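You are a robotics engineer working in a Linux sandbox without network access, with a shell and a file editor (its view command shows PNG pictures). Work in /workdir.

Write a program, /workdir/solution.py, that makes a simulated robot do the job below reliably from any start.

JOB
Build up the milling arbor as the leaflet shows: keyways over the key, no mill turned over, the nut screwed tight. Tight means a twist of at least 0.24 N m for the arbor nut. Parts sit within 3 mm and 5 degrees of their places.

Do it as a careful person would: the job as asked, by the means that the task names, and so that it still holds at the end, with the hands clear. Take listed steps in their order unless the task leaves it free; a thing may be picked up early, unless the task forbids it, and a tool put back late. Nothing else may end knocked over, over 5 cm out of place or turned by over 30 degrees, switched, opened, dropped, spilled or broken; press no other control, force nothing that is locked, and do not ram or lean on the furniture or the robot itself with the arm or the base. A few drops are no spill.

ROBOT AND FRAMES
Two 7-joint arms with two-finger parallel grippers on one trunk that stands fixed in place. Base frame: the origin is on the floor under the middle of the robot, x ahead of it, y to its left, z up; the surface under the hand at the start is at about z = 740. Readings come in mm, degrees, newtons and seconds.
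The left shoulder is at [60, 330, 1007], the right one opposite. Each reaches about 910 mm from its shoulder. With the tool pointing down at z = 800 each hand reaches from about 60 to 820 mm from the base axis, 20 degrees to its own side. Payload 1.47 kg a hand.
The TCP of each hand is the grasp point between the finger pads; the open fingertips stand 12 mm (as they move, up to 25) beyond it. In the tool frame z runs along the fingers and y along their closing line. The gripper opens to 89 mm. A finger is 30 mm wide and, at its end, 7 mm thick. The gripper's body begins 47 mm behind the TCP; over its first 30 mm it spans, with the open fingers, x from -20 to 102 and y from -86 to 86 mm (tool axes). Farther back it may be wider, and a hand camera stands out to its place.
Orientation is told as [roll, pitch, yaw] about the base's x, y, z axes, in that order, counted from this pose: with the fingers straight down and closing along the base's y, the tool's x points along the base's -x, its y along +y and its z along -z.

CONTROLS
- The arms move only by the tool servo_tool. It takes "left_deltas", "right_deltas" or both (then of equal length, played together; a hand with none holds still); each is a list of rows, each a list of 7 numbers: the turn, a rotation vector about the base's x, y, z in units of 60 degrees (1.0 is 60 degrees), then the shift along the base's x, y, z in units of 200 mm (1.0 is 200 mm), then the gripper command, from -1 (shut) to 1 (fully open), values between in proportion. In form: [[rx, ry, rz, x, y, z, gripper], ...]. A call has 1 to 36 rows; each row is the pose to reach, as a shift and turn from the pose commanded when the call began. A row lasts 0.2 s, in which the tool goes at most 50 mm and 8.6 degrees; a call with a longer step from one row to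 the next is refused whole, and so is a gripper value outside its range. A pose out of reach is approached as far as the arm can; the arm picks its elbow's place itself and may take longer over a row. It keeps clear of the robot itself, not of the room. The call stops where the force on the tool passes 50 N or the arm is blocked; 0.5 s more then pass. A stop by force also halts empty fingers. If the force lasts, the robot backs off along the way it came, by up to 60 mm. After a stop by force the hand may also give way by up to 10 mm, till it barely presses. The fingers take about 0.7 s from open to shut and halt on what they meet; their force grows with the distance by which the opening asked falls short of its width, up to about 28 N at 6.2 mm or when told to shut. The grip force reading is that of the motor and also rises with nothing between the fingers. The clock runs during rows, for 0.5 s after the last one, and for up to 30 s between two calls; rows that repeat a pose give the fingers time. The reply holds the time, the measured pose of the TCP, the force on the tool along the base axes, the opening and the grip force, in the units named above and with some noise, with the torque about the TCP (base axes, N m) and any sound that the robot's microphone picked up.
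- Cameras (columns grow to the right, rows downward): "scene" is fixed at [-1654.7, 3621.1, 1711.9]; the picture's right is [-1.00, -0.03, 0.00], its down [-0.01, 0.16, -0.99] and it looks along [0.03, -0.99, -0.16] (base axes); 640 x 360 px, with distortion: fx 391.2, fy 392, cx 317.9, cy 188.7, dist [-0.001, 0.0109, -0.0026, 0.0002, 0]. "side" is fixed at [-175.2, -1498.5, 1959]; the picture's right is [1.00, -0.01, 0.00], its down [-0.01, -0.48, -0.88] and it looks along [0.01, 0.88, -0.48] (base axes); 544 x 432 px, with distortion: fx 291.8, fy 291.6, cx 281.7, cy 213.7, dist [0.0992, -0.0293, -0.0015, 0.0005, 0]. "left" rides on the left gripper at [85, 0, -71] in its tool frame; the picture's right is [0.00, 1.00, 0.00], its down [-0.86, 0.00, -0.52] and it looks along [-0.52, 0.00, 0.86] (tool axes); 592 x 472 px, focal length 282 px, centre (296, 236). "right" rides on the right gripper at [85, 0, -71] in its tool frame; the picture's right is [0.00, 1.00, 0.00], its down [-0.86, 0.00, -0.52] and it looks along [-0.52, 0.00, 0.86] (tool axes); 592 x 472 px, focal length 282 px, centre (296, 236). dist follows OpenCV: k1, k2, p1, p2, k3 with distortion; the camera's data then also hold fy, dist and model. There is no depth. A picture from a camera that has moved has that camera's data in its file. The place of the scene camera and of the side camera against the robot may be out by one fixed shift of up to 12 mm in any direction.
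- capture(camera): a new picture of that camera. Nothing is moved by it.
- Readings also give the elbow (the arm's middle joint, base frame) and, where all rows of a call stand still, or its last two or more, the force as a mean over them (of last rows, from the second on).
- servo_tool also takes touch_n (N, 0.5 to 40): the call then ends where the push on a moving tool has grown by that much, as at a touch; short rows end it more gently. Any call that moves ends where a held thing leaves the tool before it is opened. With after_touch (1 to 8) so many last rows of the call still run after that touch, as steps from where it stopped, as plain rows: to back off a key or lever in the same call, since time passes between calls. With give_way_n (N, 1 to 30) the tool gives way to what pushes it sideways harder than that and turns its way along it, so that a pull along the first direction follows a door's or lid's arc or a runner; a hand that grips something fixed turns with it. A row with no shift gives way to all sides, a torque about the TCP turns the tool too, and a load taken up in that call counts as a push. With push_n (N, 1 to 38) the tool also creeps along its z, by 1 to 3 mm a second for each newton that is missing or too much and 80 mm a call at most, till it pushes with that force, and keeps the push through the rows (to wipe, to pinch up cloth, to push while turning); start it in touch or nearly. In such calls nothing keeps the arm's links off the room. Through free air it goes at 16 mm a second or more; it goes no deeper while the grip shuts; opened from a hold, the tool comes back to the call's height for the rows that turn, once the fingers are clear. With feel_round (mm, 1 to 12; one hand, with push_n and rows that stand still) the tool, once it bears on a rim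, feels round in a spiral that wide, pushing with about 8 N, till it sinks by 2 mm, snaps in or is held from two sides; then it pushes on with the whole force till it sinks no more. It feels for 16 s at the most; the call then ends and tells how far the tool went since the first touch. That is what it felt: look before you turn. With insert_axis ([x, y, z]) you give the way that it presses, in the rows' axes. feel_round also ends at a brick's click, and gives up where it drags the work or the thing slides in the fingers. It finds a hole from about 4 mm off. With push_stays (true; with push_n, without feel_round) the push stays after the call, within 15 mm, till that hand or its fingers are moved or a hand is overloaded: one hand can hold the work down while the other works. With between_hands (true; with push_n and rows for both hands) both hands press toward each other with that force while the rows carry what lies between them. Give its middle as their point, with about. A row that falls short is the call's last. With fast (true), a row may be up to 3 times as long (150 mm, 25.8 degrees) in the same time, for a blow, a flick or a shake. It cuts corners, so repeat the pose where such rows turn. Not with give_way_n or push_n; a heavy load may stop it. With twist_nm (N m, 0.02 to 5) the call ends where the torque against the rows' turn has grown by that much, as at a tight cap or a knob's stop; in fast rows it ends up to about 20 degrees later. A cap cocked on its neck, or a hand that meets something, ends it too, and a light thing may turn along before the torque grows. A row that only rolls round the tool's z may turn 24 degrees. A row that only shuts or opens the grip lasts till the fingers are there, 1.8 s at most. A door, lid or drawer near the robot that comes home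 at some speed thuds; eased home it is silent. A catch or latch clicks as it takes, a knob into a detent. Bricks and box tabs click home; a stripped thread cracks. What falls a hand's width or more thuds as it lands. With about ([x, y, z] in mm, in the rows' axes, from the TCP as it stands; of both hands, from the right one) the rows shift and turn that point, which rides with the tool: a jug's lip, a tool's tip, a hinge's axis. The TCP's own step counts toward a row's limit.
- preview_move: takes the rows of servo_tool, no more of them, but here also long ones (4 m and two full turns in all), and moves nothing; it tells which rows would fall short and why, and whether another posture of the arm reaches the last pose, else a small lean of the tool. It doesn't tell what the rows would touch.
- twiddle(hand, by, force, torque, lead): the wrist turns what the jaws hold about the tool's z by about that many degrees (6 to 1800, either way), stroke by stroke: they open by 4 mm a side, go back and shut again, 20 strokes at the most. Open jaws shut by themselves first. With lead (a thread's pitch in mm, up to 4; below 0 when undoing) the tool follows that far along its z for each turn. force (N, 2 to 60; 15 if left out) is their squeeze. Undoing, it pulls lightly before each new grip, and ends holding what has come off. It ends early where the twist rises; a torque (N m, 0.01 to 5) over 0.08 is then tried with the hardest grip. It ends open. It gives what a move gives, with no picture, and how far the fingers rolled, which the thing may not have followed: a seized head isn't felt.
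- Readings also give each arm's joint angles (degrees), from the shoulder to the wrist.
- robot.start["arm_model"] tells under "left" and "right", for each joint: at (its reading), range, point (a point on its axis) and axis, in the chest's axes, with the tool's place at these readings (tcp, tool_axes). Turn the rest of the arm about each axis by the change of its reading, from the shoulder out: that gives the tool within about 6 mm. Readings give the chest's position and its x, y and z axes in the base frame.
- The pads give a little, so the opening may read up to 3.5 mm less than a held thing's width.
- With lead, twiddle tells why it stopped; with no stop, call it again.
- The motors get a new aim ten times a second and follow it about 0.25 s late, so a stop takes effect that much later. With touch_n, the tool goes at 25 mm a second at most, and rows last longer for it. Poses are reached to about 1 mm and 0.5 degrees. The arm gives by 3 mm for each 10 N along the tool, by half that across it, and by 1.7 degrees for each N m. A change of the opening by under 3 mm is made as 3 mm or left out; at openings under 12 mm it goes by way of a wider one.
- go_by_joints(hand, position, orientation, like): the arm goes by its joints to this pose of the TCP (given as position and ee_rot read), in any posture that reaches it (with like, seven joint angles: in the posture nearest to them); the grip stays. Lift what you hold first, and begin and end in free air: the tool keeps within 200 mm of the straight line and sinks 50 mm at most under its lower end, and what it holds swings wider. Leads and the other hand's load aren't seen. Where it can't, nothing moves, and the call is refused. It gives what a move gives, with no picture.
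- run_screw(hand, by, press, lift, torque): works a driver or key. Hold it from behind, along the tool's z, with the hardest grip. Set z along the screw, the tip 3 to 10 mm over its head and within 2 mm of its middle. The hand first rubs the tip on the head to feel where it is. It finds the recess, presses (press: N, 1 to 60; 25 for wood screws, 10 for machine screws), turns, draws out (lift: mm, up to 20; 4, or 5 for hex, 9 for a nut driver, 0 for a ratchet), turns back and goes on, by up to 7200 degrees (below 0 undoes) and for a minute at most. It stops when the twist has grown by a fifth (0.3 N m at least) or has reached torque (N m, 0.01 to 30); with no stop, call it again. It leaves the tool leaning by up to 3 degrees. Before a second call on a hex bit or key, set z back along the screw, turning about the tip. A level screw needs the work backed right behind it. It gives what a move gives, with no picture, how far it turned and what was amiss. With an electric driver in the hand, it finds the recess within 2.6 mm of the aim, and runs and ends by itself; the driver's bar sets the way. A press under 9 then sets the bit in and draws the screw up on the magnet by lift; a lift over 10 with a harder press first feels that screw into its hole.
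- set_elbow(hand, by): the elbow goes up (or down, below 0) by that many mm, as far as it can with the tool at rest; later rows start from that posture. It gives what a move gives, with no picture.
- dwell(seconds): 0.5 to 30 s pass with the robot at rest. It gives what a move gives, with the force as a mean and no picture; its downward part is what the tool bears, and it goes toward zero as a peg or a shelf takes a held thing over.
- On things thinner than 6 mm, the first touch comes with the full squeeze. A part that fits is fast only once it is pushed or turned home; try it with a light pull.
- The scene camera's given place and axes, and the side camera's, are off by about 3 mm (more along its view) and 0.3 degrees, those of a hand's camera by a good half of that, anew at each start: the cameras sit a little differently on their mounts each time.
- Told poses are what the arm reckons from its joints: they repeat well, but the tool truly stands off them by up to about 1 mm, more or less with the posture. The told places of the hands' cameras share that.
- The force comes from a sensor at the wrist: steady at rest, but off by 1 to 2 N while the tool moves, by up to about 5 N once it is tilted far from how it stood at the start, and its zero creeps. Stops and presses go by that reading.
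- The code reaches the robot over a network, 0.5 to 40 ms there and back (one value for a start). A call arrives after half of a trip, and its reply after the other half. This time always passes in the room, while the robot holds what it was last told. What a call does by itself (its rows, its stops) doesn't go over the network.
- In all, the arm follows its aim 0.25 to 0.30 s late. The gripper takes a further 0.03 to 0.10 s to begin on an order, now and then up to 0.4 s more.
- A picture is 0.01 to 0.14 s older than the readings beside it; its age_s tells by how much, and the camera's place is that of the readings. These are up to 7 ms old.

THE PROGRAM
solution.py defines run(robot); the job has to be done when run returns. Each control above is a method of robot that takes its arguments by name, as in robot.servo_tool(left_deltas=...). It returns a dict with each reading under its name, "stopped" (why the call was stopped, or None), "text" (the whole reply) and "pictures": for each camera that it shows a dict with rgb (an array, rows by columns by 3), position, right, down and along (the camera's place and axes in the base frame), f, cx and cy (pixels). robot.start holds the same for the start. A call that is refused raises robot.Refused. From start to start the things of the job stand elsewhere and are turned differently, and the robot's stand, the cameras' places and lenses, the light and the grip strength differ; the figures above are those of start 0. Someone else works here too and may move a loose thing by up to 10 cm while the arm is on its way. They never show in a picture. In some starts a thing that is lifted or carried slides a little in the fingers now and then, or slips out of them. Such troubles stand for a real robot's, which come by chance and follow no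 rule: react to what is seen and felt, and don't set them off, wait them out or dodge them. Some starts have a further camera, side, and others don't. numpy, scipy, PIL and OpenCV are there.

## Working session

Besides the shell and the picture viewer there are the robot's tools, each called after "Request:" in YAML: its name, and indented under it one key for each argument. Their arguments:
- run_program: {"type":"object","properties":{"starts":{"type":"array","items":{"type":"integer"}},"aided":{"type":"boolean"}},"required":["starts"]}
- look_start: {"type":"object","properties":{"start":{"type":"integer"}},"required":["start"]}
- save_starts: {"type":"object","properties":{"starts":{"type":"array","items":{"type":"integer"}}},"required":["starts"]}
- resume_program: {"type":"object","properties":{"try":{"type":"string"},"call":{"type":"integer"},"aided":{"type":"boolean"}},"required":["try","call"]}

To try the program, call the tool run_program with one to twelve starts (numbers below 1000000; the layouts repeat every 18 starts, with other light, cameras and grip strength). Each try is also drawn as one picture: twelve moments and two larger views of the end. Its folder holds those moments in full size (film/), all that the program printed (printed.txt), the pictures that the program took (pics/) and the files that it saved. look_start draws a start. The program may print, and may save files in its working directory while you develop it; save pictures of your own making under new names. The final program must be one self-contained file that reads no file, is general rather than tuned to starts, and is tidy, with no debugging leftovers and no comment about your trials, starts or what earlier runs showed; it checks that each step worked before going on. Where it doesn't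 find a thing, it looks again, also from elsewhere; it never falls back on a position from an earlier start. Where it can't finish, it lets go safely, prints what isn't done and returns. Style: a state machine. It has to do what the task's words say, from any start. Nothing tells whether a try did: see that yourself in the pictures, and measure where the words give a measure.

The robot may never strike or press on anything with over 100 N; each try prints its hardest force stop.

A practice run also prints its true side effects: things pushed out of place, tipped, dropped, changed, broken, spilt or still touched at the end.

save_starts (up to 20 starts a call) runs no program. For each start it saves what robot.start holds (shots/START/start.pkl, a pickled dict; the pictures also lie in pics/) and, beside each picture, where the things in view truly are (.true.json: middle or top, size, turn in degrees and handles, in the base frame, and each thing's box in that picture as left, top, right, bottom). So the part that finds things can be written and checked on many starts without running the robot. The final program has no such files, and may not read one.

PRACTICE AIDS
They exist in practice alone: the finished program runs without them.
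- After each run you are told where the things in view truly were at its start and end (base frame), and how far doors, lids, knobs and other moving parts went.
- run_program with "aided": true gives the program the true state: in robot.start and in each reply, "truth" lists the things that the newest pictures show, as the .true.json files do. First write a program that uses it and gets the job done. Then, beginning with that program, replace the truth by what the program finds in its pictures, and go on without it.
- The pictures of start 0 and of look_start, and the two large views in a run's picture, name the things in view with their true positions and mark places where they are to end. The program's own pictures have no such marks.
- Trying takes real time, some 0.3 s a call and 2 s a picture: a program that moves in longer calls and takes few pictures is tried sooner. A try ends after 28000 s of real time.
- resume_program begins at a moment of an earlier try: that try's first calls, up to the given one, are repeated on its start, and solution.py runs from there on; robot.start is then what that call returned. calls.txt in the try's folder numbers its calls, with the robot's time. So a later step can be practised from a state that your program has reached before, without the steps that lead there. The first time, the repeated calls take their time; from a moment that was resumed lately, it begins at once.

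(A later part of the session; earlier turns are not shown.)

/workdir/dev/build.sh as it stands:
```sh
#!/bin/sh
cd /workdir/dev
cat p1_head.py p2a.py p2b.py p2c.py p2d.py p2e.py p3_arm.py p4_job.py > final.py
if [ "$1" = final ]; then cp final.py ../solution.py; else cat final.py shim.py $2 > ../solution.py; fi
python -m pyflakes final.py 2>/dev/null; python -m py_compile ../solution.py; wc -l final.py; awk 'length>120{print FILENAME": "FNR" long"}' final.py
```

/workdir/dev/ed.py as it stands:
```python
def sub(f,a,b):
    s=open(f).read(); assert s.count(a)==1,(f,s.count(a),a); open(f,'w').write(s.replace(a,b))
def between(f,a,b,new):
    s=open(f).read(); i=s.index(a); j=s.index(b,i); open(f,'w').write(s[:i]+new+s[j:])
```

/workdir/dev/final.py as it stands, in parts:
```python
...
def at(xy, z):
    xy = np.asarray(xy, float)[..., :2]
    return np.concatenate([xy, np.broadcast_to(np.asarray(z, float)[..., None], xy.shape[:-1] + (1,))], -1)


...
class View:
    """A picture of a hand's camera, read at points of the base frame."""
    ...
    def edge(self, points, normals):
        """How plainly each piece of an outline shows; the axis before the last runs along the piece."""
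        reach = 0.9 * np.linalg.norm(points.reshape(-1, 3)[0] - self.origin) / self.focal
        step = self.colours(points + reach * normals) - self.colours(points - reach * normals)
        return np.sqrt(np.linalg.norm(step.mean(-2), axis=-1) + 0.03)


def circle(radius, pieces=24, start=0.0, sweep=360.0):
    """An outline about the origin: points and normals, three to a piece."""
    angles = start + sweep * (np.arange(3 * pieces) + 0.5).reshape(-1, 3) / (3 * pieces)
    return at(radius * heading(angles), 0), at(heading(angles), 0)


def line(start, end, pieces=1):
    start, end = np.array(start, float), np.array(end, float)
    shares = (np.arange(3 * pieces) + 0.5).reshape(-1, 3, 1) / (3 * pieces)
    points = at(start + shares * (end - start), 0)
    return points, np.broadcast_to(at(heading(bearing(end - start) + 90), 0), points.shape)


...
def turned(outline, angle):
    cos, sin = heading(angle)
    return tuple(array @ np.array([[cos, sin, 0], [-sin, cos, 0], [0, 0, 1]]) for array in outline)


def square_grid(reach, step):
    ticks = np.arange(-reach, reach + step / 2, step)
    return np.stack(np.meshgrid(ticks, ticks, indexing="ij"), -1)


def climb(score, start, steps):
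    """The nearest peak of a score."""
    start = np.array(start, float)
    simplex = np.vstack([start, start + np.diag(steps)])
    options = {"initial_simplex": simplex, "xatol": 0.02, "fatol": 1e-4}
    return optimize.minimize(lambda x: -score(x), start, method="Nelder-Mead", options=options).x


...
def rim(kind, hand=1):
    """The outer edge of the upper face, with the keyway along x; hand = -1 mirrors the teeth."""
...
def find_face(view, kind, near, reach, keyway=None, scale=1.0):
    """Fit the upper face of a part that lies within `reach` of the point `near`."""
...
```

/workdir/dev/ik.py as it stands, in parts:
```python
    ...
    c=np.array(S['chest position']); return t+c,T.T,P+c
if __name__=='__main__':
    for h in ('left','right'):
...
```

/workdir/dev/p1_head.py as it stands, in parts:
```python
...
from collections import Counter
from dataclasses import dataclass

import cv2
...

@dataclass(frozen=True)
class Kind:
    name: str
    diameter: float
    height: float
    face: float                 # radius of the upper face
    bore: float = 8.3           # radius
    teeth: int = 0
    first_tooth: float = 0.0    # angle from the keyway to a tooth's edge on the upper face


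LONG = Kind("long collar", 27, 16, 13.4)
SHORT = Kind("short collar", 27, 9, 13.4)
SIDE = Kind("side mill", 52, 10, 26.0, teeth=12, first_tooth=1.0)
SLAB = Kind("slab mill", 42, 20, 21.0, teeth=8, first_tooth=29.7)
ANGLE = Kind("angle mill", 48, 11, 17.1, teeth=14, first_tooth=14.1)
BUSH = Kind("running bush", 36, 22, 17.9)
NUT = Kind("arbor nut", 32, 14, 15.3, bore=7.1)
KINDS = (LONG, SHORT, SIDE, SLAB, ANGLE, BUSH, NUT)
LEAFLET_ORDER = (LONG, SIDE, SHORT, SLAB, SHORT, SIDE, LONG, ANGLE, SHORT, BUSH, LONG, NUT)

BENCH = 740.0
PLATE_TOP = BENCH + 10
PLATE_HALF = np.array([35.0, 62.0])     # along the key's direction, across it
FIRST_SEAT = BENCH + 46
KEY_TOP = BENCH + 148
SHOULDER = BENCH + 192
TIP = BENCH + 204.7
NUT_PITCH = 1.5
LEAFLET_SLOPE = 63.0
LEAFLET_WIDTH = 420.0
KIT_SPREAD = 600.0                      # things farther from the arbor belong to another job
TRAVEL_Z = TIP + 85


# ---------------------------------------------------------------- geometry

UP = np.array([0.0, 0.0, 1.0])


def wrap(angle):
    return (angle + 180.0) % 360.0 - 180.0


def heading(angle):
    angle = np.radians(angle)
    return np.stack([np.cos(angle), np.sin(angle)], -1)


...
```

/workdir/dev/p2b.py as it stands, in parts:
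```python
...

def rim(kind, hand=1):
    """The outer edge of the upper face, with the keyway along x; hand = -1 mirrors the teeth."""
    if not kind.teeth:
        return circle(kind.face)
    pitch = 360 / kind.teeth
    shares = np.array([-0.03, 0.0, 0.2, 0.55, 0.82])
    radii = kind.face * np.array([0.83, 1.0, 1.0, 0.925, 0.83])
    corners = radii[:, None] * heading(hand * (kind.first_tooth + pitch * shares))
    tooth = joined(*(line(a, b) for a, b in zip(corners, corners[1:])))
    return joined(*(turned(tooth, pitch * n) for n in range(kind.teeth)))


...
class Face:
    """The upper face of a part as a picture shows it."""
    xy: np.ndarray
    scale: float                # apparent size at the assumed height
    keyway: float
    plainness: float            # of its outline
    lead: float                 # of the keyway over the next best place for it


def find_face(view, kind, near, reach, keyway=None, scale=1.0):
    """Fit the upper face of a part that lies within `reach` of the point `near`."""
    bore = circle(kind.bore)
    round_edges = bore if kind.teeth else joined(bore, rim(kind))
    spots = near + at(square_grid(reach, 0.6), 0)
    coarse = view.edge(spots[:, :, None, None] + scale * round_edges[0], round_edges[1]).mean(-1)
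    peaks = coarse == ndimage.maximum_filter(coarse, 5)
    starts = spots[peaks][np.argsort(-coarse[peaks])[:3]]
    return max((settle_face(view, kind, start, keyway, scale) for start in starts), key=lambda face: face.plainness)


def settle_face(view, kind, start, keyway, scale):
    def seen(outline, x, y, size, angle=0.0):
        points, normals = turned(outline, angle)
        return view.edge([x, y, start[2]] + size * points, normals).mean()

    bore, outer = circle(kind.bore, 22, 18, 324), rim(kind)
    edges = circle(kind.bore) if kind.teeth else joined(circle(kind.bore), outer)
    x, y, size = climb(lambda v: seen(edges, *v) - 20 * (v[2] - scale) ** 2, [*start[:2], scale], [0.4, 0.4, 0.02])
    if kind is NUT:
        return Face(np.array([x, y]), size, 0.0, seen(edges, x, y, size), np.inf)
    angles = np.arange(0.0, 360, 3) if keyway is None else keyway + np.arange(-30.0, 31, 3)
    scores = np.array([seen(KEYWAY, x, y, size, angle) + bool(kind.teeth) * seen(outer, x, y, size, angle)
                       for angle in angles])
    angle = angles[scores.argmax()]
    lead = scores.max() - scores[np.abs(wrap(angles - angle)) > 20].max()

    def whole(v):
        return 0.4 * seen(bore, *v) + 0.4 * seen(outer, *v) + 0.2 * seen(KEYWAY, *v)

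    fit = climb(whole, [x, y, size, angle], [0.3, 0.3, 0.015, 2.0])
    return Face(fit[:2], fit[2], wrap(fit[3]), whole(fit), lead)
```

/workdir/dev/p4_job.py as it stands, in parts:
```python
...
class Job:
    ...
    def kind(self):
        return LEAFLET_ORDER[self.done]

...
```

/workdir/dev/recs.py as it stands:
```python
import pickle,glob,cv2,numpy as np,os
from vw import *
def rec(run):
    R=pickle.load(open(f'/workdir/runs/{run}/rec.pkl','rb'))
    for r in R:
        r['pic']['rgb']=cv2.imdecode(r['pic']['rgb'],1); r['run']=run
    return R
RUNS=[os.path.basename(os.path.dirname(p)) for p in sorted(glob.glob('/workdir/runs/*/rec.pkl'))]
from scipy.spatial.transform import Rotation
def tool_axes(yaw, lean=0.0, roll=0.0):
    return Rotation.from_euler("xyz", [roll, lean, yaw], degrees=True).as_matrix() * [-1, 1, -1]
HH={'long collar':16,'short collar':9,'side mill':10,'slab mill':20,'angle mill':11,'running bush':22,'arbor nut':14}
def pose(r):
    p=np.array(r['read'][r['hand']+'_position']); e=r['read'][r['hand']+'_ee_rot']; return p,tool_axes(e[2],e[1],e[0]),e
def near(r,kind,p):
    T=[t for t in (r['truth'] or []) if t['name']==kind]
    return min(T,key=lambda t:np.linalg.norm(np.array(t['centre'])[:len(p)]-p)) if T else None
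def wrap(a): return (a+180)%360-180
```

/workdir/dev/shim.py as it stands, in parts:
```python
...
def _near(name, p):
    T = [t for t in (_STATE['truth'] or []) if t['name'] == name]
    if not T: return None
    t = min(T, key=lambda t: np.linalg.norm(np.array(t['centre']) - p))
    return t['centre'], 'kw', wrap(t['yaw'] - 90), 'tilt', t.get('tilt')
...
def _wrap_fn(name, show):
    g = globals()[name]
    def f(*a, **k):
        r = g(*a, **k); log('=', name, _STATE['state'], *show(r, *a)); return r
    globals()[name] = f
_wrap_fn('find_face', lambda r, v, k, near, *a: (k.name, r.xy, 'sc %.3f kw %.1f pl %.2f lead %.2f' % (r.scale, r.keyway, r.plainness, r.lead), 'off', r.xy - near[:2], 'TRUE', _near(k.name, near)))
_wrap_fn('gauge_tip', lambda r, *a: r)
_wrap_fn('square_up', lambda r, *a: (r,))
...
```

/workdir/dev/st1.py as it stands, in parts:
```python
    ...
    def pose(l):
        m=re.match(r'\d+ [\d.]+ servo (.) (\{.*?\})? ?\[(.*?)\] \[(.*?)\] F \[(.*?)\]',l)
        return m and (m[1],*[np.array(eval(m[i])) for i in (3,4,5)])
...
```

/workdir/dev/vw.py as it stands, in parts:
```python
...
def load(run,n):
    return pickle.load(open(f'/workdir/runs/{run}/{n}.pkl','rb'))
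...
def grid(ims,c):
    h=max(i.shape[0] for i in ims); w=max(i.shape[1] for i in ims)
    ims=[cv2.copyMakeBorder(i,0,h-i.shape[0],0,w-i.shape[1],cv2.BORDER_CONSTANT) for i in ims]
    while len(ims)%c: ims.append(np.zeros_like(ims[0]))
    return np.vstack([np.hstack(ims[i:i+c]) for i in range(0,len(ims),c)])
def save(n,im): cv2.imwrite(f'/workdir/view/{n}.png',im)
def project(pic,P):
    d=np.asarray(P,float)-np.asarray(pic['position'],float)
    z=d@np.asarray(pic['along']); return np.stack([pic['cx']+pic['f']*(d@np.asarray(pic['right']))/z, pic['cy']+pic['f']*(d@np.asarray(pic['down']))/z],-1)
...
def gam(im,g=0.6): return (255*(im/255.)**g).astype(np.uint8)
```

Request:
run_program:
  starts: [55,56,62,51]
  aided: true

```text
start 55: the program ran to its end; ended at 1177 s after 718 calls; force stops 0; side effects: none; picture: runs/022_start55/film.png
truly, at the start (base frame, mm): long collar middle [416.0, 366.0, 748.0], turned -177.0 degrees; side mill middle [661.0, 299.0, 745.0], turned 5.0 degrees; short collar middle [673.0, 151.0, 744.0], turned 144.0 degrees; slab mill middle [554.0, -4.0, 750.0], turned 71.0 degrees; short collar middle [745.0, 490.0, 744.0], turned -146.0 degrees; side mill middle [723.0, 64.0, 745.0], turned -137.0 degrees; long collar middle [734.0, 369.0, 748.0], turned 96.0 degrees; angle mill middle [462.0, 209.0, 745.0], turned 37.0 degrees; short collar middle [555.0, 270.0, 744.0], turned 25.0 degrees; running bush middle [647.0, 48.0, 751.0], turned 76.0 degrees; long collar middle [642.0, 446.0, 748.0], turned 102.0 degrees; arbor nut middle [470.0, 485.0, 747.0], turned -131.0 degrees
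truly, at the end (base frame, mm): 
side mill: it is not where it was seen
side mill: the left hand lost its load
side mill 0
slab mill None
angle mill: the right hand did not get to [ 380. -460. 1097.]
angle mill: the left hand did not get to [ 380.  460. 1097.]
angle mill None
long collar None
short collar: go_by_joints was refused: it found no way there; nothing moved
short collar: the fingers met something above the bench
short collar None
running bush: go_by_joints was refused: it found no way there; nothing moved
running bush: the left hand did not get to [ 574.    3. 1030.]
Not done: running bush, arbor nut, side mill, long collar

start 56: the program ran to its end; ended at 874 s after 509 calls; force stops 0; side effects: none; picture: runs/022_start56/film.png
truly, at the start (base frame, mm): long collar middle [707.0, 312.0, 748.0], turned 37.0 degrees; side mill middle [714.0, -60.0, 745.0], turned 100.0 degrees; short collar middle [482.0, 69.0, 744.0], turned -128.0 degrees; slab mill middle [449.0, -3.0, 750.0], turned 52.0 degrees; short collar middle [386.0, 48.0, 744.0], turned 143.0 degrees; side mill middle [694.0, -401.0, 745.0], turned -85.0 degrees; long collar middle [714.0, 126.0, 748.0], turned 0.0 degrees; angle mill middle [516.0, -120.0, 745.0], turned -150.0 degrees; short collar middle [780.0, 256.0, 744.0], turned -17.0 degrees; running bush middle [545.0, -411.0, 751.0], turned -23.0 degrees; long collar middle [489.0, 352.0, 748.0], turned 96.0 degrees; arbor nut middle [622.0, 186.0, 747.0], turned -147.0 degrees
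truly, at the end (base frame, mm): 
side mill 180
slab mill None
angle mill None
long collar None
short collar: go_by_joints was refused: it found no way there; nothing moved
short collar: go_by_joints was refused: it found no way there; nothing moved
short collar None
running bush 90
arbor nut: the left hand lost its load
arbor nut: go_by_joints was refused: it found no way there; nothing moved
arbor nut: it is not where it was seen
arbor nut: it is not where it was seen
arbor nut: it is not where it was seen
arbor nut: it is not where it was seen
arbor nut: the fingers did not get it
arbor nut: it is not where it was seen
arbor nut: the fingers did not get it
arbor nut: go_by_joints was refused: it found no way there; nothing moved
Not done: arbor nut, side mill, long collar

start 62: the program ran to its end; ended at 436 s after 263 calls; force stops 0; side effects: none; picture: runs/022_start62/film.png
truly, at the start (base frame, mm): long collar middle [553.0, -49.0, 748.0], turned 132.0 degrees; side mill middle [617.0, -255.0, 745.0], turned 57.0 degrees; short collar middle [605.0, 199.0, 744.0], turned 38.0 degrees; slab mill middle [729.0, 30.0, 750.0], turned -88.0 degrees; short collar middle [520.0, 298.0, 744.0], turned 67.0 degrees; side mill middle [716.0, -91.0, 745.0], turned 101.0 degrees; long collar middle [653.0, -46.0, 748.0], turned -105.0 degrees; angle mill middle [500.0, 109.0, 745.0], turned -35.0 degrees; short collar middle [695.0, 153.0, 744.0], turned -137.0 degrees; running bush middle [564.0, -125.0, 751.0], turned -15.0 degrees; long collar middle [684.0, 240.0, 748.0], turned -116.0 degrees; arbor nut middle [565.0, 384.0, 747.0], turned 64.0 degrees
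truly, at the end (base frame, mm): 
side mill None
slab mill: go_by_joints was refused: it found no way there; nothing moved
slab mill: go_by_joints was refused: it found no way there; nothing moved
slab mill: go_by_joints was refused: it found no way there; nothing moved
slab mill: go_by_joints was refused: it found no way there; nothing moved
slab mill: go_by_joints was refused: it found no way there; nothing moved
slab mill: go_by_joints was refused: it found no way there; nothing moved
slab mill: go_by_joints was refused: it found no way there; nothing moved
slab mill: go_by_joints was refused: it found no way there; nothing moved
slab mill: go_by_joints was refused: it found no way there; nothing moved
slab mill: go_by_joints was refused: it found no way there; nothing moved
Not done: slab mill, angle mill, long collar, short collar, running bush, arbor nut, side mill, long collar

start 51: the program ran to its end; ended at 898 s after 508 calls; force stops 0; side effects: none; picture: runs/022_start51/film.png
truly, at the start (base frame, mm): long collar middle [357.0, 216.0, 748.0], turned -130.0 degrees; side mill middle [437.0, 176.0, 745.0], turned 3.0 degrees; short collar middle [465.0, 43.0, 744.0], turned 1.0 degrees; slab mill middle [668.0, 37.0, 750.0], turned 88.0 degrees; short collar middle [585.0, 367.0, 744.0], turned -93.0 degrees; side mill middle [702.0, -45.0, 745.0], turned -28.0 degrees; long collar middle [587.0, 118.0, 748.0], turned -157.0 degrees; angle mill middle [418.0, -86.0, 745.0], turned -29.0 degrees; short collar middle [587.0, -147.0, 744.0], turned 71.0 degrees; running bush middle [639.0, -351.0, 751.0], turned -26.0 degrees; long collar middle [641.0, 148.0, 748.0], turned 103.0 degrees; arbor nut middle [728.0,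 64.0, 747.0], turned -49.0 degrees
truly, at the end (base frame, mm): long collar middle [357.0, 216.0, 748.0], turned -130.0 degrees; side mill middle [380.0, -387.0, 745.0], turned 169.0 degrees; short collar middle [465.0, 43.0, 744.0], turned 1.0 degrees; slab mill middle [471.0, -360.0, 750.0], turned 82.0 degrees; side mill middle [702.0, -45.0, 745.0], turned -28.0 degrees; long collar middle [586.0, 118.0, 748.0], turned -157.0 degrees; short collar middle [587.0, -147.0, 744.0], turned 71.0 degrees; running bush middle [651.0, -362.0, 758.0], turned -90.0 degrees; long collar middle [566.0, 184.0, 753.0], turned 94.0 degrees; arbor nut middle [620.0, 181.0, 747.0], turned -70.0 degrees
side mill 180
slab mill 180
angle mill 180
long collar: go_by_joints was refused: it found no way there; nothing moved
long collar: go_by_joints was refused: it found no way there; nothing moved
long collar 90
short collar 90
running bush 90
arbor nut: the left hand lost its load
arbor nut: go_by_joints was refused: it found no way there; nothing moved
arbor nut: go_by_joints was refused: it found no way there; nothing moved
arbor nut: the spot on the bench is not free
arbor nut: go_by_joints was refused: it found no way there; nothing moved
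arbor nut: go_by_joints was refused: it found no way there; nothing moved
arbor nut: go_by_joints was refused: it found no way there; nothing moved
arbor nut: go_by_joints was refused: it found no way there; nothing moved
arbor nut: the left hand lost its load
arbor nut: go_by_joints was refused: it found no way there; nothing moved
arbor nut: go_by_joints was refused: it found no way there; nothing moved
Not done: arbor nut, side mill, long collar
```

```bash
cd /workdir/dev; grep -B7 "MISHAP turn_over" ../runs/022_start55/log.txt | cut -c1-420; cat > v4.py <<'E'
from recs import *
import final as F,sys
ORDER=(F.SIDE,F.SLAB,F.ANGLE,F.LONG,F.SHORT,F.BUSH,F.NUT,F.SIDE,F.LONG)
def shots():
    for run in [r for r in RUNS if r[:3] in('021','022')]:
        for r in rec(run):
            if r['tag']=='shot': yield run,ORDER[r['done']],r
if __name__=='__main__':
    ims=[];last=None
    for run,k,r in shots():
        key=(run,r['done'])
        n=n+1 if key==last else 0
        last=key
        if n not in (1,): continue
        c=project(r['pic'],[*r['part'],750]).astype(int)
        im=np.ascontiguousarray(r['pic']['rgb'][max(c[1]-75,0):c[1]+75,max(c[0]-80,0):c[0]+80,::-1][::-1,::-1]); im=gam(im,0.75)
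        cv2.putText(im,f"{run[2:3]}_{run[-2:]} {r['done']}",(2,12),0,0.45,(255,255,255)); ims.append(im)
    save('ly',grid(ims,8))
E
python v4.py
```

```text
192 346.6 go_by r  [398.3, -83.6, 1077.8] [-90.0, -45.0, -179.9] F [-0.3, -0.7, -0.8] w 61.9 q [2, -14, -2, 147, 89, 89, 2] 
193 351.0 servo r {'touch_n': 5} [399.4, -32.7, 1078.4] [-90.0, -44.8, -179.9] F [-0.2, -1.0, -0.8] w 61.9 q [7, -13, 2, 145, 97, 83, 1] 
194 352.3 servo r  [398.4, -33.1, 1077.5] [-89.9, -44.9, -180.0] F [-1.9, -1.5, -0.6] w 47.2 q [7, -13, 2, 146, 97, 83, 2] 
195 353.7 servo l  [400.3, 0.1, 1079.6] [89.8, 44.8, -180.0] F [0.4, 0.9, 0.7] w 61.9 q [13, -12, 2, 144, 101, 78, -88] 
196 355.4 servo l  [399.7, 69.9, 1080.0] [89.9, 44.8, -180.0] F [0.1, 0.9, 0.5] w 61.9 q [8, -14, -5, 146, 91, 86, -87] 
197 358.1 go_by l  [379.7, 460.9, 1097.8] [0.2, 0.1, 99.9] F [0.6, 0.0, -0.3] w 61.9 q [-20, -25, -1, 119, 0, 85, -101] 
198 361.5 go_by r  [395.0, -393.1, 1074.0] [-5.4, -5.6, -111.0] F [-1.2, -2.4, 0.8] w 0.0 q [-16, -21, 7, 119, -1, 88, -78] ['heard: thud', 'stopped (right hand): the held thing left the tool; the commanded pose is now the measured one']
MISHAP turn_over angle mill the right hand did not get to [ 380. -460. 1097.] [ 395.  -393.1 1074. ] bottom 1053.2
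--
219 392.1 servo l  [254.0, -290.9, 762.9] [0.1, 0.0, -179.6] F [0.3, 0.5, 2.9] w 47.7 q [72, 49, 0, 78, 0, 52, 73] 
220 capture left 49
= find_face grasp angle mill [ 252.49 -290.98] sc 0.993 kw -138.6 pl 0.90 lead 0.80 off [-0.58 -0.47] TRUE None
221 393.8 servo l  [254.0, -290.7, 799.8] [0.0, 0.0, 179.9] F [0.4, -0.1, -0.9] w 47.7 q [72, 45, 0, 78, 0, 56, 72] 
STATE turn_over 2 angle mill ('bottom 776.9', array([-1.51,  0.  , 11.9 ]), '40.1')
222 396.2 servo l  [252.5, -286.8, 1029.7] [0.0, 0.0, 179.9] F [0.5, -0.2, -1.0] w 47.7 q [71, 39, 1, 50, 0, 90, 72] 
223 397.9 go_by l  [425.8, -137.2, 1034.9] [0.1, 0.7, -178.8] F [7.2, 5.4, 2.3] w 0.0 q [59, 23, -9, 74, 3, 81, 51] ['heard: thud', 'stopped (left hand): the held thing left the tool; the commanded pose is now the measured one']
MISHAP turn_over angle mill the left hand did not get to [ 380.  460. 1097.] [ 425.8 -137.2 1034.9] bottom 1012.0
```

View /workdir/view/ly.png

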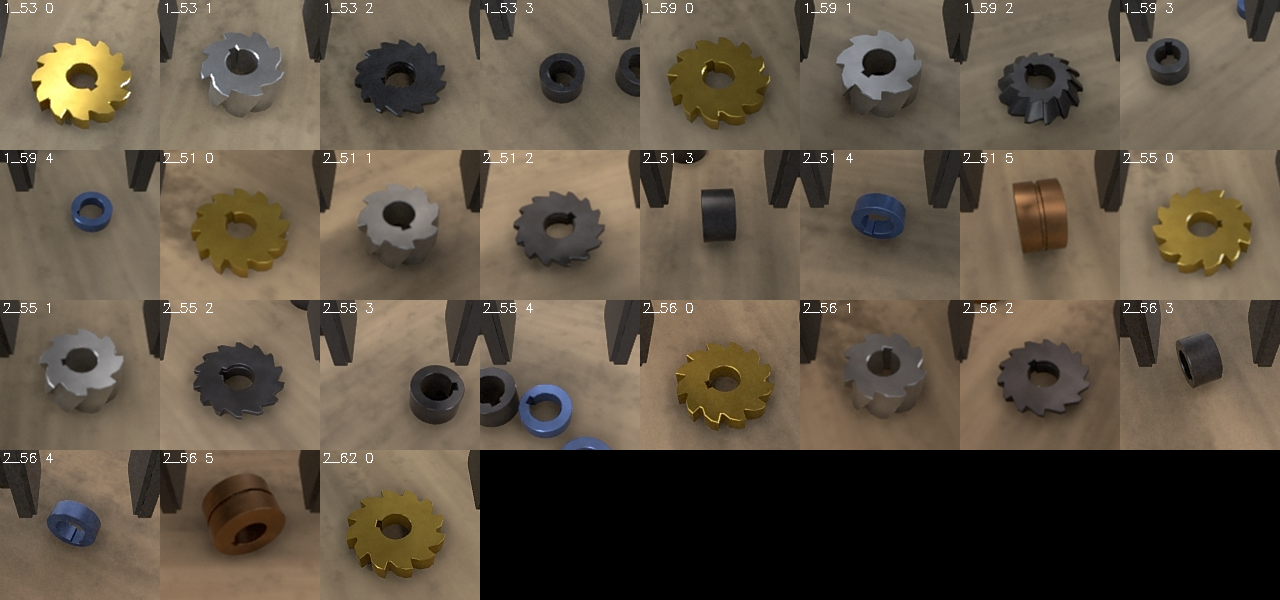

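```bash
cd /workdir/dev; cat > c2.py <<'E'
from v4 import *
from dataclasses import replace
out={}
for run,k,r in shots():
    if not k.teeth or (run,r['done']) in (('021_start59',2),('022_start55',0)): continue
    p,A,e=pose(r); v=F.View(r['pic'],A@r['shift'])
    near=F.at(r['part'],740+k.height)
    plain=replace(k,teeth=0,face=8.3)
    f=F.find_face(v,plain,near,12)
    def seen(o,x,y,s,a):
        P,N=F.turned(o,a); return v.edge([x,y,near[2]]+s*P,N).mean()
    pitch=360/k.teeth; u=replace(k,face=k.diameter/2,first_tooth=0); o=F.rim(u,-1)
    a=max(np.arange(0,pitch,1.),key=lambda a:seen(o,*f.xy,f.scale,a))
    fit=F.climb(lambda q:seen(o,*q),[*f.xy,f.scale,a],[.3,.3,.015,1])
    kw=max(np.arange(0,360,1.),key=lambda a:seen(F.KEYWAY,*fit[:3],a))
    out.setdefault(k.name,[]).append((round((kw-fit[3])%pitch,1),round(fit[2],3),round(seen(o,*fit),2)))
for k,v in out.items(): print(k,[tuple(map(float,x)) for x in v])
E
python c2.py
```

```text
side mill [(29.8, 0.976, 0.6600000262260437), (0.9, 0.992, 0.9800000190734863), (4.1, 0.988, 0.7799999713897705), (29.5, 0.997, 0.7799999713897705), (1.7, 0.991, 0.9800000190734863), (0.2, 1.001, 0.7300000190734863), (1.3, 0.99, 0.8799999952316284), (2.2, 0.997, 0.7200000286102295), (1.6, 0.989, 0.6399999856948853), (1.1, 0.992, 0.6100000143051147), (1.5, 1.001, 1.1200000047683716), (0.6, 0.992, 0.800000011920929), (2.8, 0.984, 0.7599999904632568), (29.2, 0.992, 0.8199999928474426), (0.7, 0.984, 1.309999942779541), (1.3, 0.99, 1.0), (1.6, 0.989, 0.8600000143051147), (29.1, 0.993, 0.7699999809265137), (1.1, 0.993, 0.8199999928474426), (1.1, 0.996, 0.8399999737739563)]
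slab mill [(26.1, 1.051, 0.23999999463558197), (8.6, 0.982, 0.5600000023841858), (45.0, 0.973, 0.5799999833106995), (43.7, 0.964, 0.550000011920929), (2.5, 0.978, 0.7200000286102295), (1.5, 0.991, 0.8399999737739563), (1.5, 0.99, 0.7699999809265137), (1.7, 0.983, 0.5099999904632568), (1.7, 0.99, 0.8199999928474426), (4.0, 0.993, 0.6299999952316284), (5.1, 0.993, 0.5099999904632568), (0.7, 0.992, 0.6700000166893005), (2.9, 0.991, 0.5299999713897705), (2.3, 0.991, 0.7099999785423279), (4.0, 0.986, 0.5799999833106995), (1.2, 1.01, 0.5699999928474426), (2.0, 0.998, 0.5799999833106995), (1.3, 0.997, 0.5099999904632568), (44.7, 0.963, 0.46000000834465027), (1.5, 1.002, 0.5799999833106995)]
angle mill [(16.0, 0.993, 0.8199999928474426), (9.2, 0.998, 0.8100000023841858), (9.8, 1.005, 0.7400000095367432), (1.6, 0.996, 0.7900000214576721), (12.3, 0.989, 0.699999988079071), (16.9, 1.003, 0.75), (11.0, 0.692, 0.4000000059604645), (11.4, 0.996, 0.7200000286102295), (15.7, 0.995, 0.6800000071525574), (13.5, 0.994, 0.800000011920929), (14.3, 0.99, 0.6800000071525574), (18.6, 0.995, 0.7900000214576721), (10.6, 0.983, 0.6800000071525574), (12.8, 0.989, 0.7099999785423279), (15.4, 0.981, 0.6800000071525574), (17.1, 0.992, 0.8600000143051147)]
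```

```bash
cd /workdir/dev; python - <<'E'
from ed import *
f='p1_head.py'
sub(f,"from dataclasses import dataclass\n","from dataclasses import dataclass, replace\n")
sub(f,'''upper face


LONG''','''upper face
    hand: int = 1               # -1 where the teeth point the other way round


LONG''')
sub(f,'''KINDS = (LONG, SHORT, SIDE, SLAB, ANGLE, BUSH, NUT)
''','''UNDERSIDES = {SIDE: replace(SIDE, hand=-1), SLAB: replace(SLAB, first_tooth=1.7, hand=-1),
              ANGLE: replace(ANGLE, face=24.0, hand=-1)}
''')
f='p2b.py'
sub(f,'''def rim(kind, hand=1):
    """The outer edge of the upper face, with the keyway along x; hand = -1 mirrors the teeth."""''','''def rim(kind):
    """The outer edge of the upper face, with the keyway along x."""''')
sub(f,"heading(hand * (","heading(kind.hand * (")
sub(f,'''    lead: float                 # of the keyway over the next best place for it
''','''    upside_down: bool
''')
sub(f,"seen(edges, x, y, size), np.inf)","seen(edges, x, y, size), False)")
sub(f,'''    angle = angles[scores.argmax()]
    lead = scores.max() - scores[np.abs(wrap(angles - angle)) > 20].max()
''','')
sub(f,"[x, y, size, angle], [0.3","[x, y, size, angles[scores.argmax()]], [0.3")
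sub(f,"whole(fit), lead)","whole(fit), kind.hand < 0)")
sub(f,'''    return max((settle_face(view, kind, start, keyway, scale) for start in starts), key=lambda face: face.plainness)
''','''    sides = [kind, UNDERSIDES[kind]] if kind.teeth and keyway is None else [kind]
    faces = [settle_face(view, side, start, keyway, scale) for side in sides for start in starts]
    return max(faces, key=lambda face: face.plainness)
''')
open(f,'a').write('''@dataclass
class Lie:
    """How a part rests on the bench, taken as a plain ring."""
    xy: np.ndarray
    tilt: float                 # of its axis from the vertical
    toward: float               # the bearing that its upper face looks to
    plainness: float


def half_height(kind, tilt):
    return np.abs(heading(tilt)) @ [kind.height / 2, kind.diameter / 2]


def ring_edges(kind, tilt, toward, eye):
    """The edges of a tilted ring, from its middle, that are seen from the direction `eye`, and their lengths."""
    cos, sin = heading(tilt)
    axis = at(sin * heading(toward), cos)
    axis *= np.copysign(1, axis @ eye)
    side = np.cross(axis, eye) / np.linalg.norm(np.cross(axis, eye))
    radius, half = kind.diameter * (0.47 if kind.teeth else 0.5), kind.height / 2
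    flanks = [line((-half, 0), (half, 0), 2)[0][..., ::-1] + [0, y, 0] for y in (-radius, radius)]
    points = np.concatenate([circle(radius, 16)[0] + half * UP, circle(kind.bore, 12)[0] + half * UP,
                             circle(radius, 8, -90, 180)[0] - half * UP, *flanks])
    points = points @ [np.cross(side, axis), side, axis]
    normals = np.cross(points[:, 2] - points[:, 0], eye)
    lengths = np.linalg.norm(normals, axis=1) + 1e-6
    return points, (normals / lengths[:, None])[:, None], lengths


def find_lie(view, kind, near, reach):
    """Fit a part near this place on the bench, whether it is flat, leans on something or stands on its edge."""
    eye = view.origin - at(near, BENCH + kind.diameter / 2)
    eye /= np.linalg.norm(eye)

    def seen(xy, tilt, toward, blur=1.0):
        points, normals, lengths = ring_edges(kind, tilt, toward, eye)
        middles = at(xy, BENCH + half_height(kind, tilt))
        return view.edge(middles[..., None, None, :] + points, blur * normals) @ lengths / lengths.sum()

    spots = near + square_grid(reach, 1.5).reshape(-1, 2)

    def fit(tilt, towards):
        scores = np.array([seen(spots, tilt, toward, 3) for toward in towards])
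        row, column = np.unravel_index(scores.argmax(), scores.shape)
        pose = [*spots[column], tilt, towards[row]]
        for blur in (2, 1):
            pose = climb(lambda v: seen(v[:2], *v[2:], blur), pose, [0.7, 0.7, 4, 4])
        return Lie(pose[:2], pose[2], pose[3], seen(pose[:2], *pose[2:]))

    fits = [fit(0, [0]), fit(25, np.arange(0, 360, 20)), fit(90, np.arange(0, 180, 10))]
    return max(fits, key=lambda lie: lie.plainness)


''')
f='shim.py'
sub(f,"'sc %.3f kw %.1f pl %.2f lead %.2f' % (r.scale, r.keyway, r.plainness, r.lead)","'sc %.3f kw %.1f pl %.2f %s' % (r.scale, r.keyway, r.plainness, 'DOWN' * r.upside_down)")
sub(f,"_wrap_fn('gauge_tip'","_wrap_fn('find_lie', lambda r, v, k, near, *a: (k.name, r.xy, 'tilt %.0f toward %.0f pl %.2f' % (r.tilt, r.toward, r.plainness), 'TRUE', _near(k.name, at(near, 750))))\n_wrap_fn('gauge_tip'")
E
grep -n KINDS p*.py; tail -5 p2b.py | cat -A | cut -c1-80; ./build.sh dev; nproc
cat > t4.py <<'E'
import sys,time
from v4 import *
from multiprocessing import Pool
def one(run):
    out=[]
    exp=run[:3] in('021','022')
    for r in rec(run):
        if r['tag'] not in(('shot',) if exp else ('inspect',)): continue
        k=(ORDER if exp else F.LEAFLET_ORDER)[r['done']]
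        p,A,e=pose(r); v=F.View(r['pic'],A@r['shift']); t=near(r,k.name,r['part'])
        if t is not None and np.linalg.norm(t['centre'][:2]-r['part'])>12: continue
        f=F.find_face(v,k,F.at(r['part'],740+k.height),12)
        t0=time.time(); l=F.find_lie(v,k,r['part'],12)
        out.append((run,r['n'],k.name,t and t['tilt'],round(float(f.plainness),2),f.upside_down,round(l.tilt),round(l.toward),round(float(l.plainness),2),t and (l.xy-t['centre'][:2]).round(1),time.time()-t0))
    return out
if __name__=='__main__':
    with Pool(6) as P: R=sum(P.map(one,[r for r in RUNS if r[:3] in('016','020','021','022')]),[])
    pickle.dump(R,open('t4.pkl','wb'))
E
OMP_NUM_THREADS=1 python t4.py; python - <<'E'
import pickle,numpy as np
R=pickle.load(open('/workdir/dev/t4.pkl','rb'))
print(len(R),np.mean([r[-1] for r in R]))
for r in R:
    if r[3]==90 or (r[3] is None and 'mill' not in r[2]): print(r[0][2:],*r[1:10])
flat=[r for r in R if r[3] in (0,180)]
for k in sorted({r[2] for r in flat}):
    Q=[r for r in flat if r[2]==k]
    print(k,len(Q),'pl min %.2f'%min(r[4] for r in Q),'side wrong',[(r[0],r[1]) for r in Q if 'mill' in k and r[5]!=(r[3]==180)],'tilted',[(r[4],r[6],r[8]) for r in Q if abs((r[6]+90)%180-90)>15])
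print([(r[0][-2:],r[2][:4],r[4],r[5]) for r in R if r[3] is None and 'mill' in r[2]])
E
```

```text
$
    fits = [fit(0, [0]), fit(25, np.arange(0, 360, 20)), fit(90, np.arange(0, 18
    return max(fits, key=lambda lie: lie.plainness)$
$
$
1393 final.py
2
440 1.0930398328737778
0_start57 77 long collar 90 0.56 False 90 -1 0.81 [0.1 0.1]
0_start57 101 long collar 90 0.63 False 85 -3 0.94 [-0.2  0.5]
0_start57 324 long collar 90 0.59 False 95 157 0.86 [-0.4 -0.2]
0_start57 348 long collar 90 0.57 False 89 130 0.77 [-0.5  0.4]
0_start57 371 long collar 90 0.53 False 91 170 0.72 [0.8 0.9]
0_start57 578 long collar 90 0.59 False 94 169 0.86 [0.7 0.4]
0_start57 602 long collar 90 0.56 False 89 129 0.77 [0.  0.3]
0_start57 625 long collar 90 0.53 False 91 168 0.81 [0.7 0.3]
0_start57 643 long collar 90 0.64 False 94 171 0.98 [0.6 0. ]
0_start57 667 long collar 90 0.58 False 91 11 0.85 [-0.3  0.2]
0_start57 691 long collar 90 0.57 False 88 10 0.78 [0.7 0.2]
0_start57 714 long collar 90 0.61 False 91 13 0.85 [-0.8  0.1]
0_start57 718 long collar 90 0.52 False 91 12 0.85 [-0.5 -0. ]
0_start57 736 long collar 90 0.62 False 91 13 0.85 [-0.5  0.4]
0_start57 778 long collar 90 0.67 False 92 42 0.87 [-0.4  0.1]
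0_start58 450 long collar 90 0.62 False 92 17 0.82 [0.3 1. ]
0_start58 474 long collar 90 0.6 False 93 9 0.85 [0.5 1.6]
0_start58 498 long collar 90 0.64 False 94 11 0.93 [-0.8  1.7]
0_start58 522 long collar 90 0.65 False 93 167 0.9 [1.7 0.8]
0_start58 546 long collar 90 0.54 False 88 151 0.78 [1.5 0.1]
0_start58 564 long collar 90 0.64 False 88 149 0.81 [1.4 0.6]
0_start58 579 long collar 90 0.55 False 89 138 0.86 [-0.2  0.8]
0_start58 603 long collar 90 0.52 False 87 132 0.94 [-1.5  0.7]
0_start58 621 long collar 90 0.67 False 91 133 0.92 [-0.7 -0.3]
0_start58 645 long collar 90 0.6 False 91 170 0.9 [-0.8 -0.2]
1_start59 267 long collar None 0.49 False 94 22 0.43 None
1_start59 271 long collar None 0.56 False 87 45 0.62 None
1_start59 275 long collar None 0.62 False 2 -3 0.79 None
1_start59 279 long collar None 0.43 False 94 168 0.43 None
1_start59 301 short collar None 0.81 False 0 5 0.76 None
1_start59 305 short collar None 0.78 False 0 -1 0.76 None
1_start59 309 short collar None 0.8 False 0 4 0.7 None
1_start59 313 short collar None 0.84 False 1 0 0.75 None
2_start51 236 long collar 90 0.59 False 92 3 0.88 [-0.2 -0.4]
2_start51 240 long collar 90 0.56 False 94 0 0.98 [-0.5 -0.5]
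2_start51 244 long collar 90 0.61 False 89 4 0.88 [0.2 0.6]
2_start51 248 long collar 90 0.61 False 92 3 0.89 [-0.2 -0.6]
2_start51 269 short collar 90 0.52 False 91 1 0.69 [-0.3  0.5]
2_start51 273 short collar 90 0.5 False 91 -2 0.68 [ 0.2 -0.2]
2_start51 277 short collar 90 0.5 False 92 1 0.7 [-0.1  0.4]
2_start51 281 short collar 90 0.52 False 92 0 0.68 [-0.  -0.2]
2_start51 303 running bush 90 0.48 False 89 -1 0.69 [0.2 0.5]
2_start51 307 running bush 90 0.47 False 91 0 0.79 [ 0.3 -0.1]
2_start51 311 running bush 90 0.57 False 92 0 0.81 [-0.2  0.3]
2_start51 315 running bush 90 0.52 False 93 -1 0.69 [-0.6  0.4]
2_start55 300 long collar None 0.51 False 95 71 0.46 None
2_start55 304 long collar None 0.6 False 31 123 0.57 None
2_start55 308 long collar None 0.57 False 93 56 0.59 None
2_start55 312 long collar None 0.56 False 94 151 0.68 None
2_start55 373 short collar None 0.55 False 84 25 0.59 None
2_start55 377 short collar None 0.55 False 27 207 0.49 None
2_start55 381 short collar None 0.54 False 75 30 0.52 None
2_start55 385 short collar None 0.58 False 12 198 0.77 None
2_start56 196 long collar None 0.57 False 91 4 0.94 None
2_start56 200 long collar None 0.62 False 86 2 0.93 None
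2_start56 204 long collar None 0.62 False 86 2 0.98 None
2_start56 208 long collar None 0.63 False 93 6 0.93 None
2_start56 263 short collar None 0.62 False 86 6 0.81 None
2_start56 267 short collar None 0.58 False 90 9 0.71 None
2_start56 271 short collar None 0.51 False 91 9 0.72 None
2_start56 275 short collar None 0.55 False 89 8 0.76 None
2_start56 297 running bush 90 0.48 False 92 19 0.64 [ 0.8 -0.1]
2_start56 301 running bush None 0.55 False 91 20 0.72 None
2_start56 305 running bush 90 0.56 False 90 20 0.72 [ 0.3 -0.3]
2_start56 309 running bush 90 0.5 False 91 19 0.68 [ 0.1 -0.3]
angle mill 37 pl min 0.59 side wrong [] tilted [(1.05, 22, 0.63)]
arbor nut 20 pl min 0.83 side wrong [] tilted []
long collar 75 pl min 0.72 side wrong [] tilted []
running bush 25 pl min 0.85 side wrong [] tilted []
short collar 74 pl min 0.71 side wrong [] tilted []
side mill 72 pl min 0.67 side wrong [] tilted []
slab mill 44 pl min 0.76 side wrong [('021_start53', 110)] tilted []
[('59', 'side', 1.15, True), ('59', 'side', 0.85, True), ('59', 'side', 1.07, True), ('59', 'side', 0.89, True), ('59', 'slab', 1.04, True), ('59', 'slab', 1.2, True), ('59', 'slab', 1.12, True), ('59', 'slab', 0.86, True), ('55', 'slab', 0.8, True), ('55', 'slab', 0.89, True), ('55', 'slab', 0.83, True), ('55', 'slab', 0.82, True), ('55', 'angl', 0.94, True), ('55', 'angl', 0.83, True), ('55', 'angl', 0.94, True), ('55', 'angl', 0.77, True), ('56', 'slab', 0.8, True), ('56', 'slab', 0.79, True), ('56', 'slab', 0.76, True), ('56', 'slab', 0.83, True), ('56', 'angl', 0.67, True), ('56', 'angl', 0.89, True), ('56', 'angl', 0.81, True), ('56', 'angl', 0.88, True), ('62', 'side', 1.06, True), ('62', 'side', 1.01, True), ('62', 'side', 0.99, True), ('62', 'side', 0.94, True)]
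```

```bash
cd /workdir/dev; python - <<'E'
from v4 import *
import pickle
R=pickle.load(open('t4.pkl','rb')); print([r[:10] for r in R if r[0]=='021_start53' and r[2]=='slab mill'])
ims=[]
for r in rec('021_start53'):
    if r['tag']=='shot' and r['done']==1: ims.append(up(r['pic'])[120:400,130:460]); print(r['n'],r['part'])
save('ly',grid(ims,4))
E
grep -n -A22 "STATE ferry 1 slab" ../runs/021_start53/log.txt | cut -c1-200 | head -16
```

```text
[('021_start53', 110, 'slab mill', 180, 0.82, False, 2, 11, 0.51, array([ 1.2, -0.5])), ('021_start53', 114, 'slab mill', 180, 0.95, True, -4, 1, 0.52, array([1.4, 2. ])), ('021_start53', 118, 'slab mill', 180, 0.94, True, -2, 5, 0.51, array([-0.7,  1.4]))]
106 [380.40511003  90.31751452]
110 [319. 116.]
114 [319. 116.]
118 [319. 116.]
125:STATE ferry 1 slab mill ('bottom 1072.0', array([0.  , 0.  , 4.67]), '0.0')
126-98 190.3 servo l  [379.4, 89.1, 1030.0] [0.0, 0.5, 99.7] F [0.4, 0.2, -1.4] w 42.0 q [-6, -20, 37, 122, 13, 74, -54] 
127-99 192.7 servo l  [380.3, 90.0, 799.1] [-0.1, -0.2, 100.3] F [0.4, 0.3, -1.6] w 42.0 q [-9, 6, 45, 142, -9, 32, -35] 
128-100 196.0 servo l {'touch_n': 3} [380.4, 90.3, 764.9] [-0.1, -0.2, 100.3] F [0.2, -0.2, -0.2] w 42.0 q [-5, 14, 40, 142, -19, 27, -28] ['stopped in row 14 (left hand): TOUCH']
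129-101 197.6 servo l  [380.4, 90.4, 764.9] [-0.1, -0.2, 100.3] F [0.3, 0.1, -0.3] w 56.0 q [-5, 14, 40, 142, -19, 27, -28] 
130-102 198.8 servo l  [380.0, 90.0, 799.9] [-0.1, -0.2, 100.3] F [0.4, 0.3, -0.2] w 56.0 q [-9, 6, 45, 143, -9, 32, -36] 
131-103 201.3 servo l  [379.8, 89.8, 1029.1] [0.0, -0.2, 100.3] F [0.4, 0.3, -0.2] w 56.0 q [-8, -20, 39, 122, 13, 74, -54] 
132-104 204.0 go_by l  [380.9, 90.6, 1029.8] [-0.1, 0.2, -169.9] F [0.6, 0.3, -0.3] w 56.0 q [34, -15, 1, 122, 0, 72, 46] 
133-105 206.4 servo l  [379.9, 90.1, 799.8] [0.2, -0.2, -170.0] F [0.6, 0.3, 0.0] w 56.0 q [33, 4, 3, 143, 0, 32, 46] 
134-106 capture left 21
135-107 208.9 servo l  [379.8, 90.1, 1029.5] [-0.2, -0.3, -170.0] F [0.5, 0.3, -0.3] w 56.0 q [32, -15, 4, 122, 1, 73, 45] 
136-108 211.4 go_by l  [318.8, 116.5, 1029.4] [-0.3, 0.0, 100.0] F [0.4, 0.3, -0.3] w 56.0 q [38, -28, 0, 133, 0, 74, -40] 
137-109 213.8 servo l  [318.5, 115.6, 799.4] [0.3, 0.1, 100.0] F [0.4, 0.4, -0.3] w 56.0 q [38, -6, 1, 155, 0, 30, -41] 
138-110 capture left 22
139-111 216.3 servo l  [318.8, 115.7, 1030.0] [0.2, 0.1, 100.0] F [0.5, 0.4, -0.3] w 56.0 q [37, -27, 1, 132, 1, 75, -41] 
140-112 218.8 go_by l  [319.1, 116.1, 1029.8] [0.2, 0.0, -169.9] F [0.4, 0.3, -0.3] w 56.0 q [39, -28, 0, 133, 0, 74, 49] 
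```

View /workdir/view/ly.png

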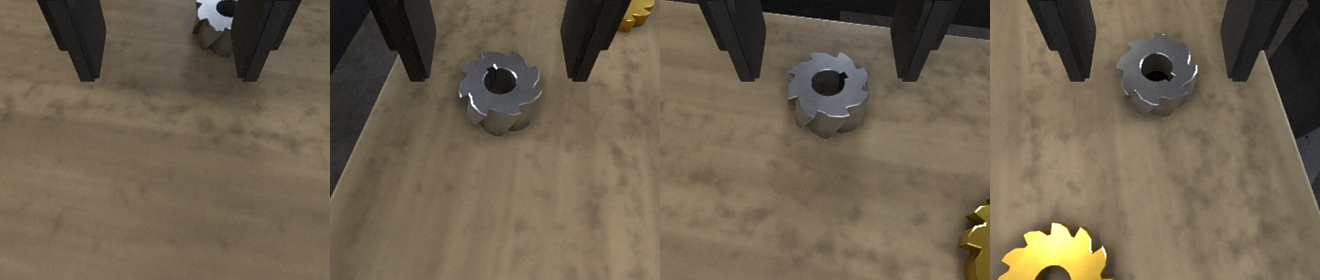

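```bash
cd /workdir/dev; cat > t5.py <<'E'
import sys,time
from v4 import *
from multiprocessing import Pool
def one(run):
    out=[]
    exp=run[:3] in('021','022')
    for r in rec(run):
        if r['tag'] not in(('shot','inspect','grasp') if exp else ('inspect','grasp')): continue
        k=(ORDER if exp else F.LEAFLET_ORDER)[r['done']]
        if not k.teeth: continue
        p,A,e=pose(r); v=F.View(r['pic'],A@r['shift']); t=near(r,k.name,r['part'])
        if t is not None and np.linalg.norm(t['centre'][:2]-r['part'])>12: continue
        if t is None and r['tag']!='shot': continue
        f=F.find_face(v,k,F.at(r['part'],740+k.height),12)
        st=F.at(f.xy,740+k.height)
        P=[F.settle_face(v,s,st,None,1.0).plainness for s in (k,F.UNDERSIDES[k])]
        def seen(o,x,y,s,a):
            Q,N=F.turned(o,a); return v.edge([x,y,st[2]]+s*Q,N).mean()
        Rm=[]
        for s in (k,F.UNDERSIDES[k]):
            o=F.rim(s); a=max(np.arange(0,360/k.teeth,1.5),key=lambda a:seen(o,*f.xy,f.scale,a)); Rm.append(seen(o,*F.climb(lambda q:seen(o,*q),[*f.xy,f.scale,a],[.3,.3,.015,1])))
        down=(t['tilt']>90) if t else (run,r['done'])!=('021_start59',2)
        sg=-1 if down else 1
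        out.append((run,r['n'],k.name,r['tag'],down,float(f.plainness),sg*float(P[0]-P[1]),sg*float(Rm[0]-Rm[1])))
    return out
if __name__=='__main__':
    with Pool(2) as P: R=sum(P.map(one,[r for r in RUNS if r[:3] in('012','016','020','021','022')]),[])
    for k in ('side mill','slab mill','angle mill'):
        for d in (False,True):
            for tag in ('inspect','shot','grasp'):
                Q=[r for r in R if r[2]==k and r[4]==d and r[3]==tag]
                if Q: print(k,d,tag,len(Q),'whole',np.sort([r[6] for r in Q])[:4].round(2),np.median([r[6] for r in Q]).round(2),'rim',np.sort([r[7] for r in Q])[:4].round(2),np.median([r[7] for r in Q]).round(2))
E
OMP_NUM_THREADS=1 python t5.py
```

```text
side mill False inspect 91 whole [0.02 0.03 0.03 0.04] 0.07 rim [0.12 0.12 0.13 0.13] 0.21
side mill False shot 4 whole [0.05 0.05 0.07 0.1 ] 0.06 rim [0.1  0.13 0.17 0.24] 0.15
side mill False grasp 82 whole [0.06 0.07 0.07 0.07] 0.12 rim [0.14 0.15 0.16 0.17] 0.25
side mill True shot 20 whole [0.06 0.07 0.07 0.08] 0.1 rim [0.13 0.15 0.15 0.18] 0.24
side mill True grasp 1 whole [0.11] 0.11 rim [0.2] 0.2
slab mill False inspect 57 whole [0.04 0.04 0.04 0.04] 0.08 rim [0.04 0.05 0.11 0.11] 0.21
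slab mill False grasp 44 whole [0.06 0.06 0.07 0.07] 0.11 rim [0.12 0.15 0.18 0.18] 0.29
slab mill True shot 19 whole [0.03 0.04 0.04 0.05] 0.06 rim [0.09 0.11 0.12 0.13] 0.16
angle mill False inspect 44 whole [0.04 0.06 0.06 0.07] 0.1 rim [-0.13 -0.02 -0.01  0.03] 0.15
angle mill False shot 4 whole [0.05 0.07 0.11 0.15] 0.09 rim [0.09 0.13 0.26 0.29] 0.19
angle mill False grasp 40 whole [0.11 0.11 0.11 0.13] 0.16 rim [0.26 0.3  0.3  0.32] 0.38
angle mill True inspect 2 whole [0.18 0.24] 0.21 rim [0.47 0.58] 0.53
angle mill True shot 16 whole [0.16 0.17 0.17 0.17] 0.18 rim [0.35 0.43 0.44 0.45] 0.48
angle mill True grasp 1 whole [0.21] 0.21 rim [0.51] 0.51
```

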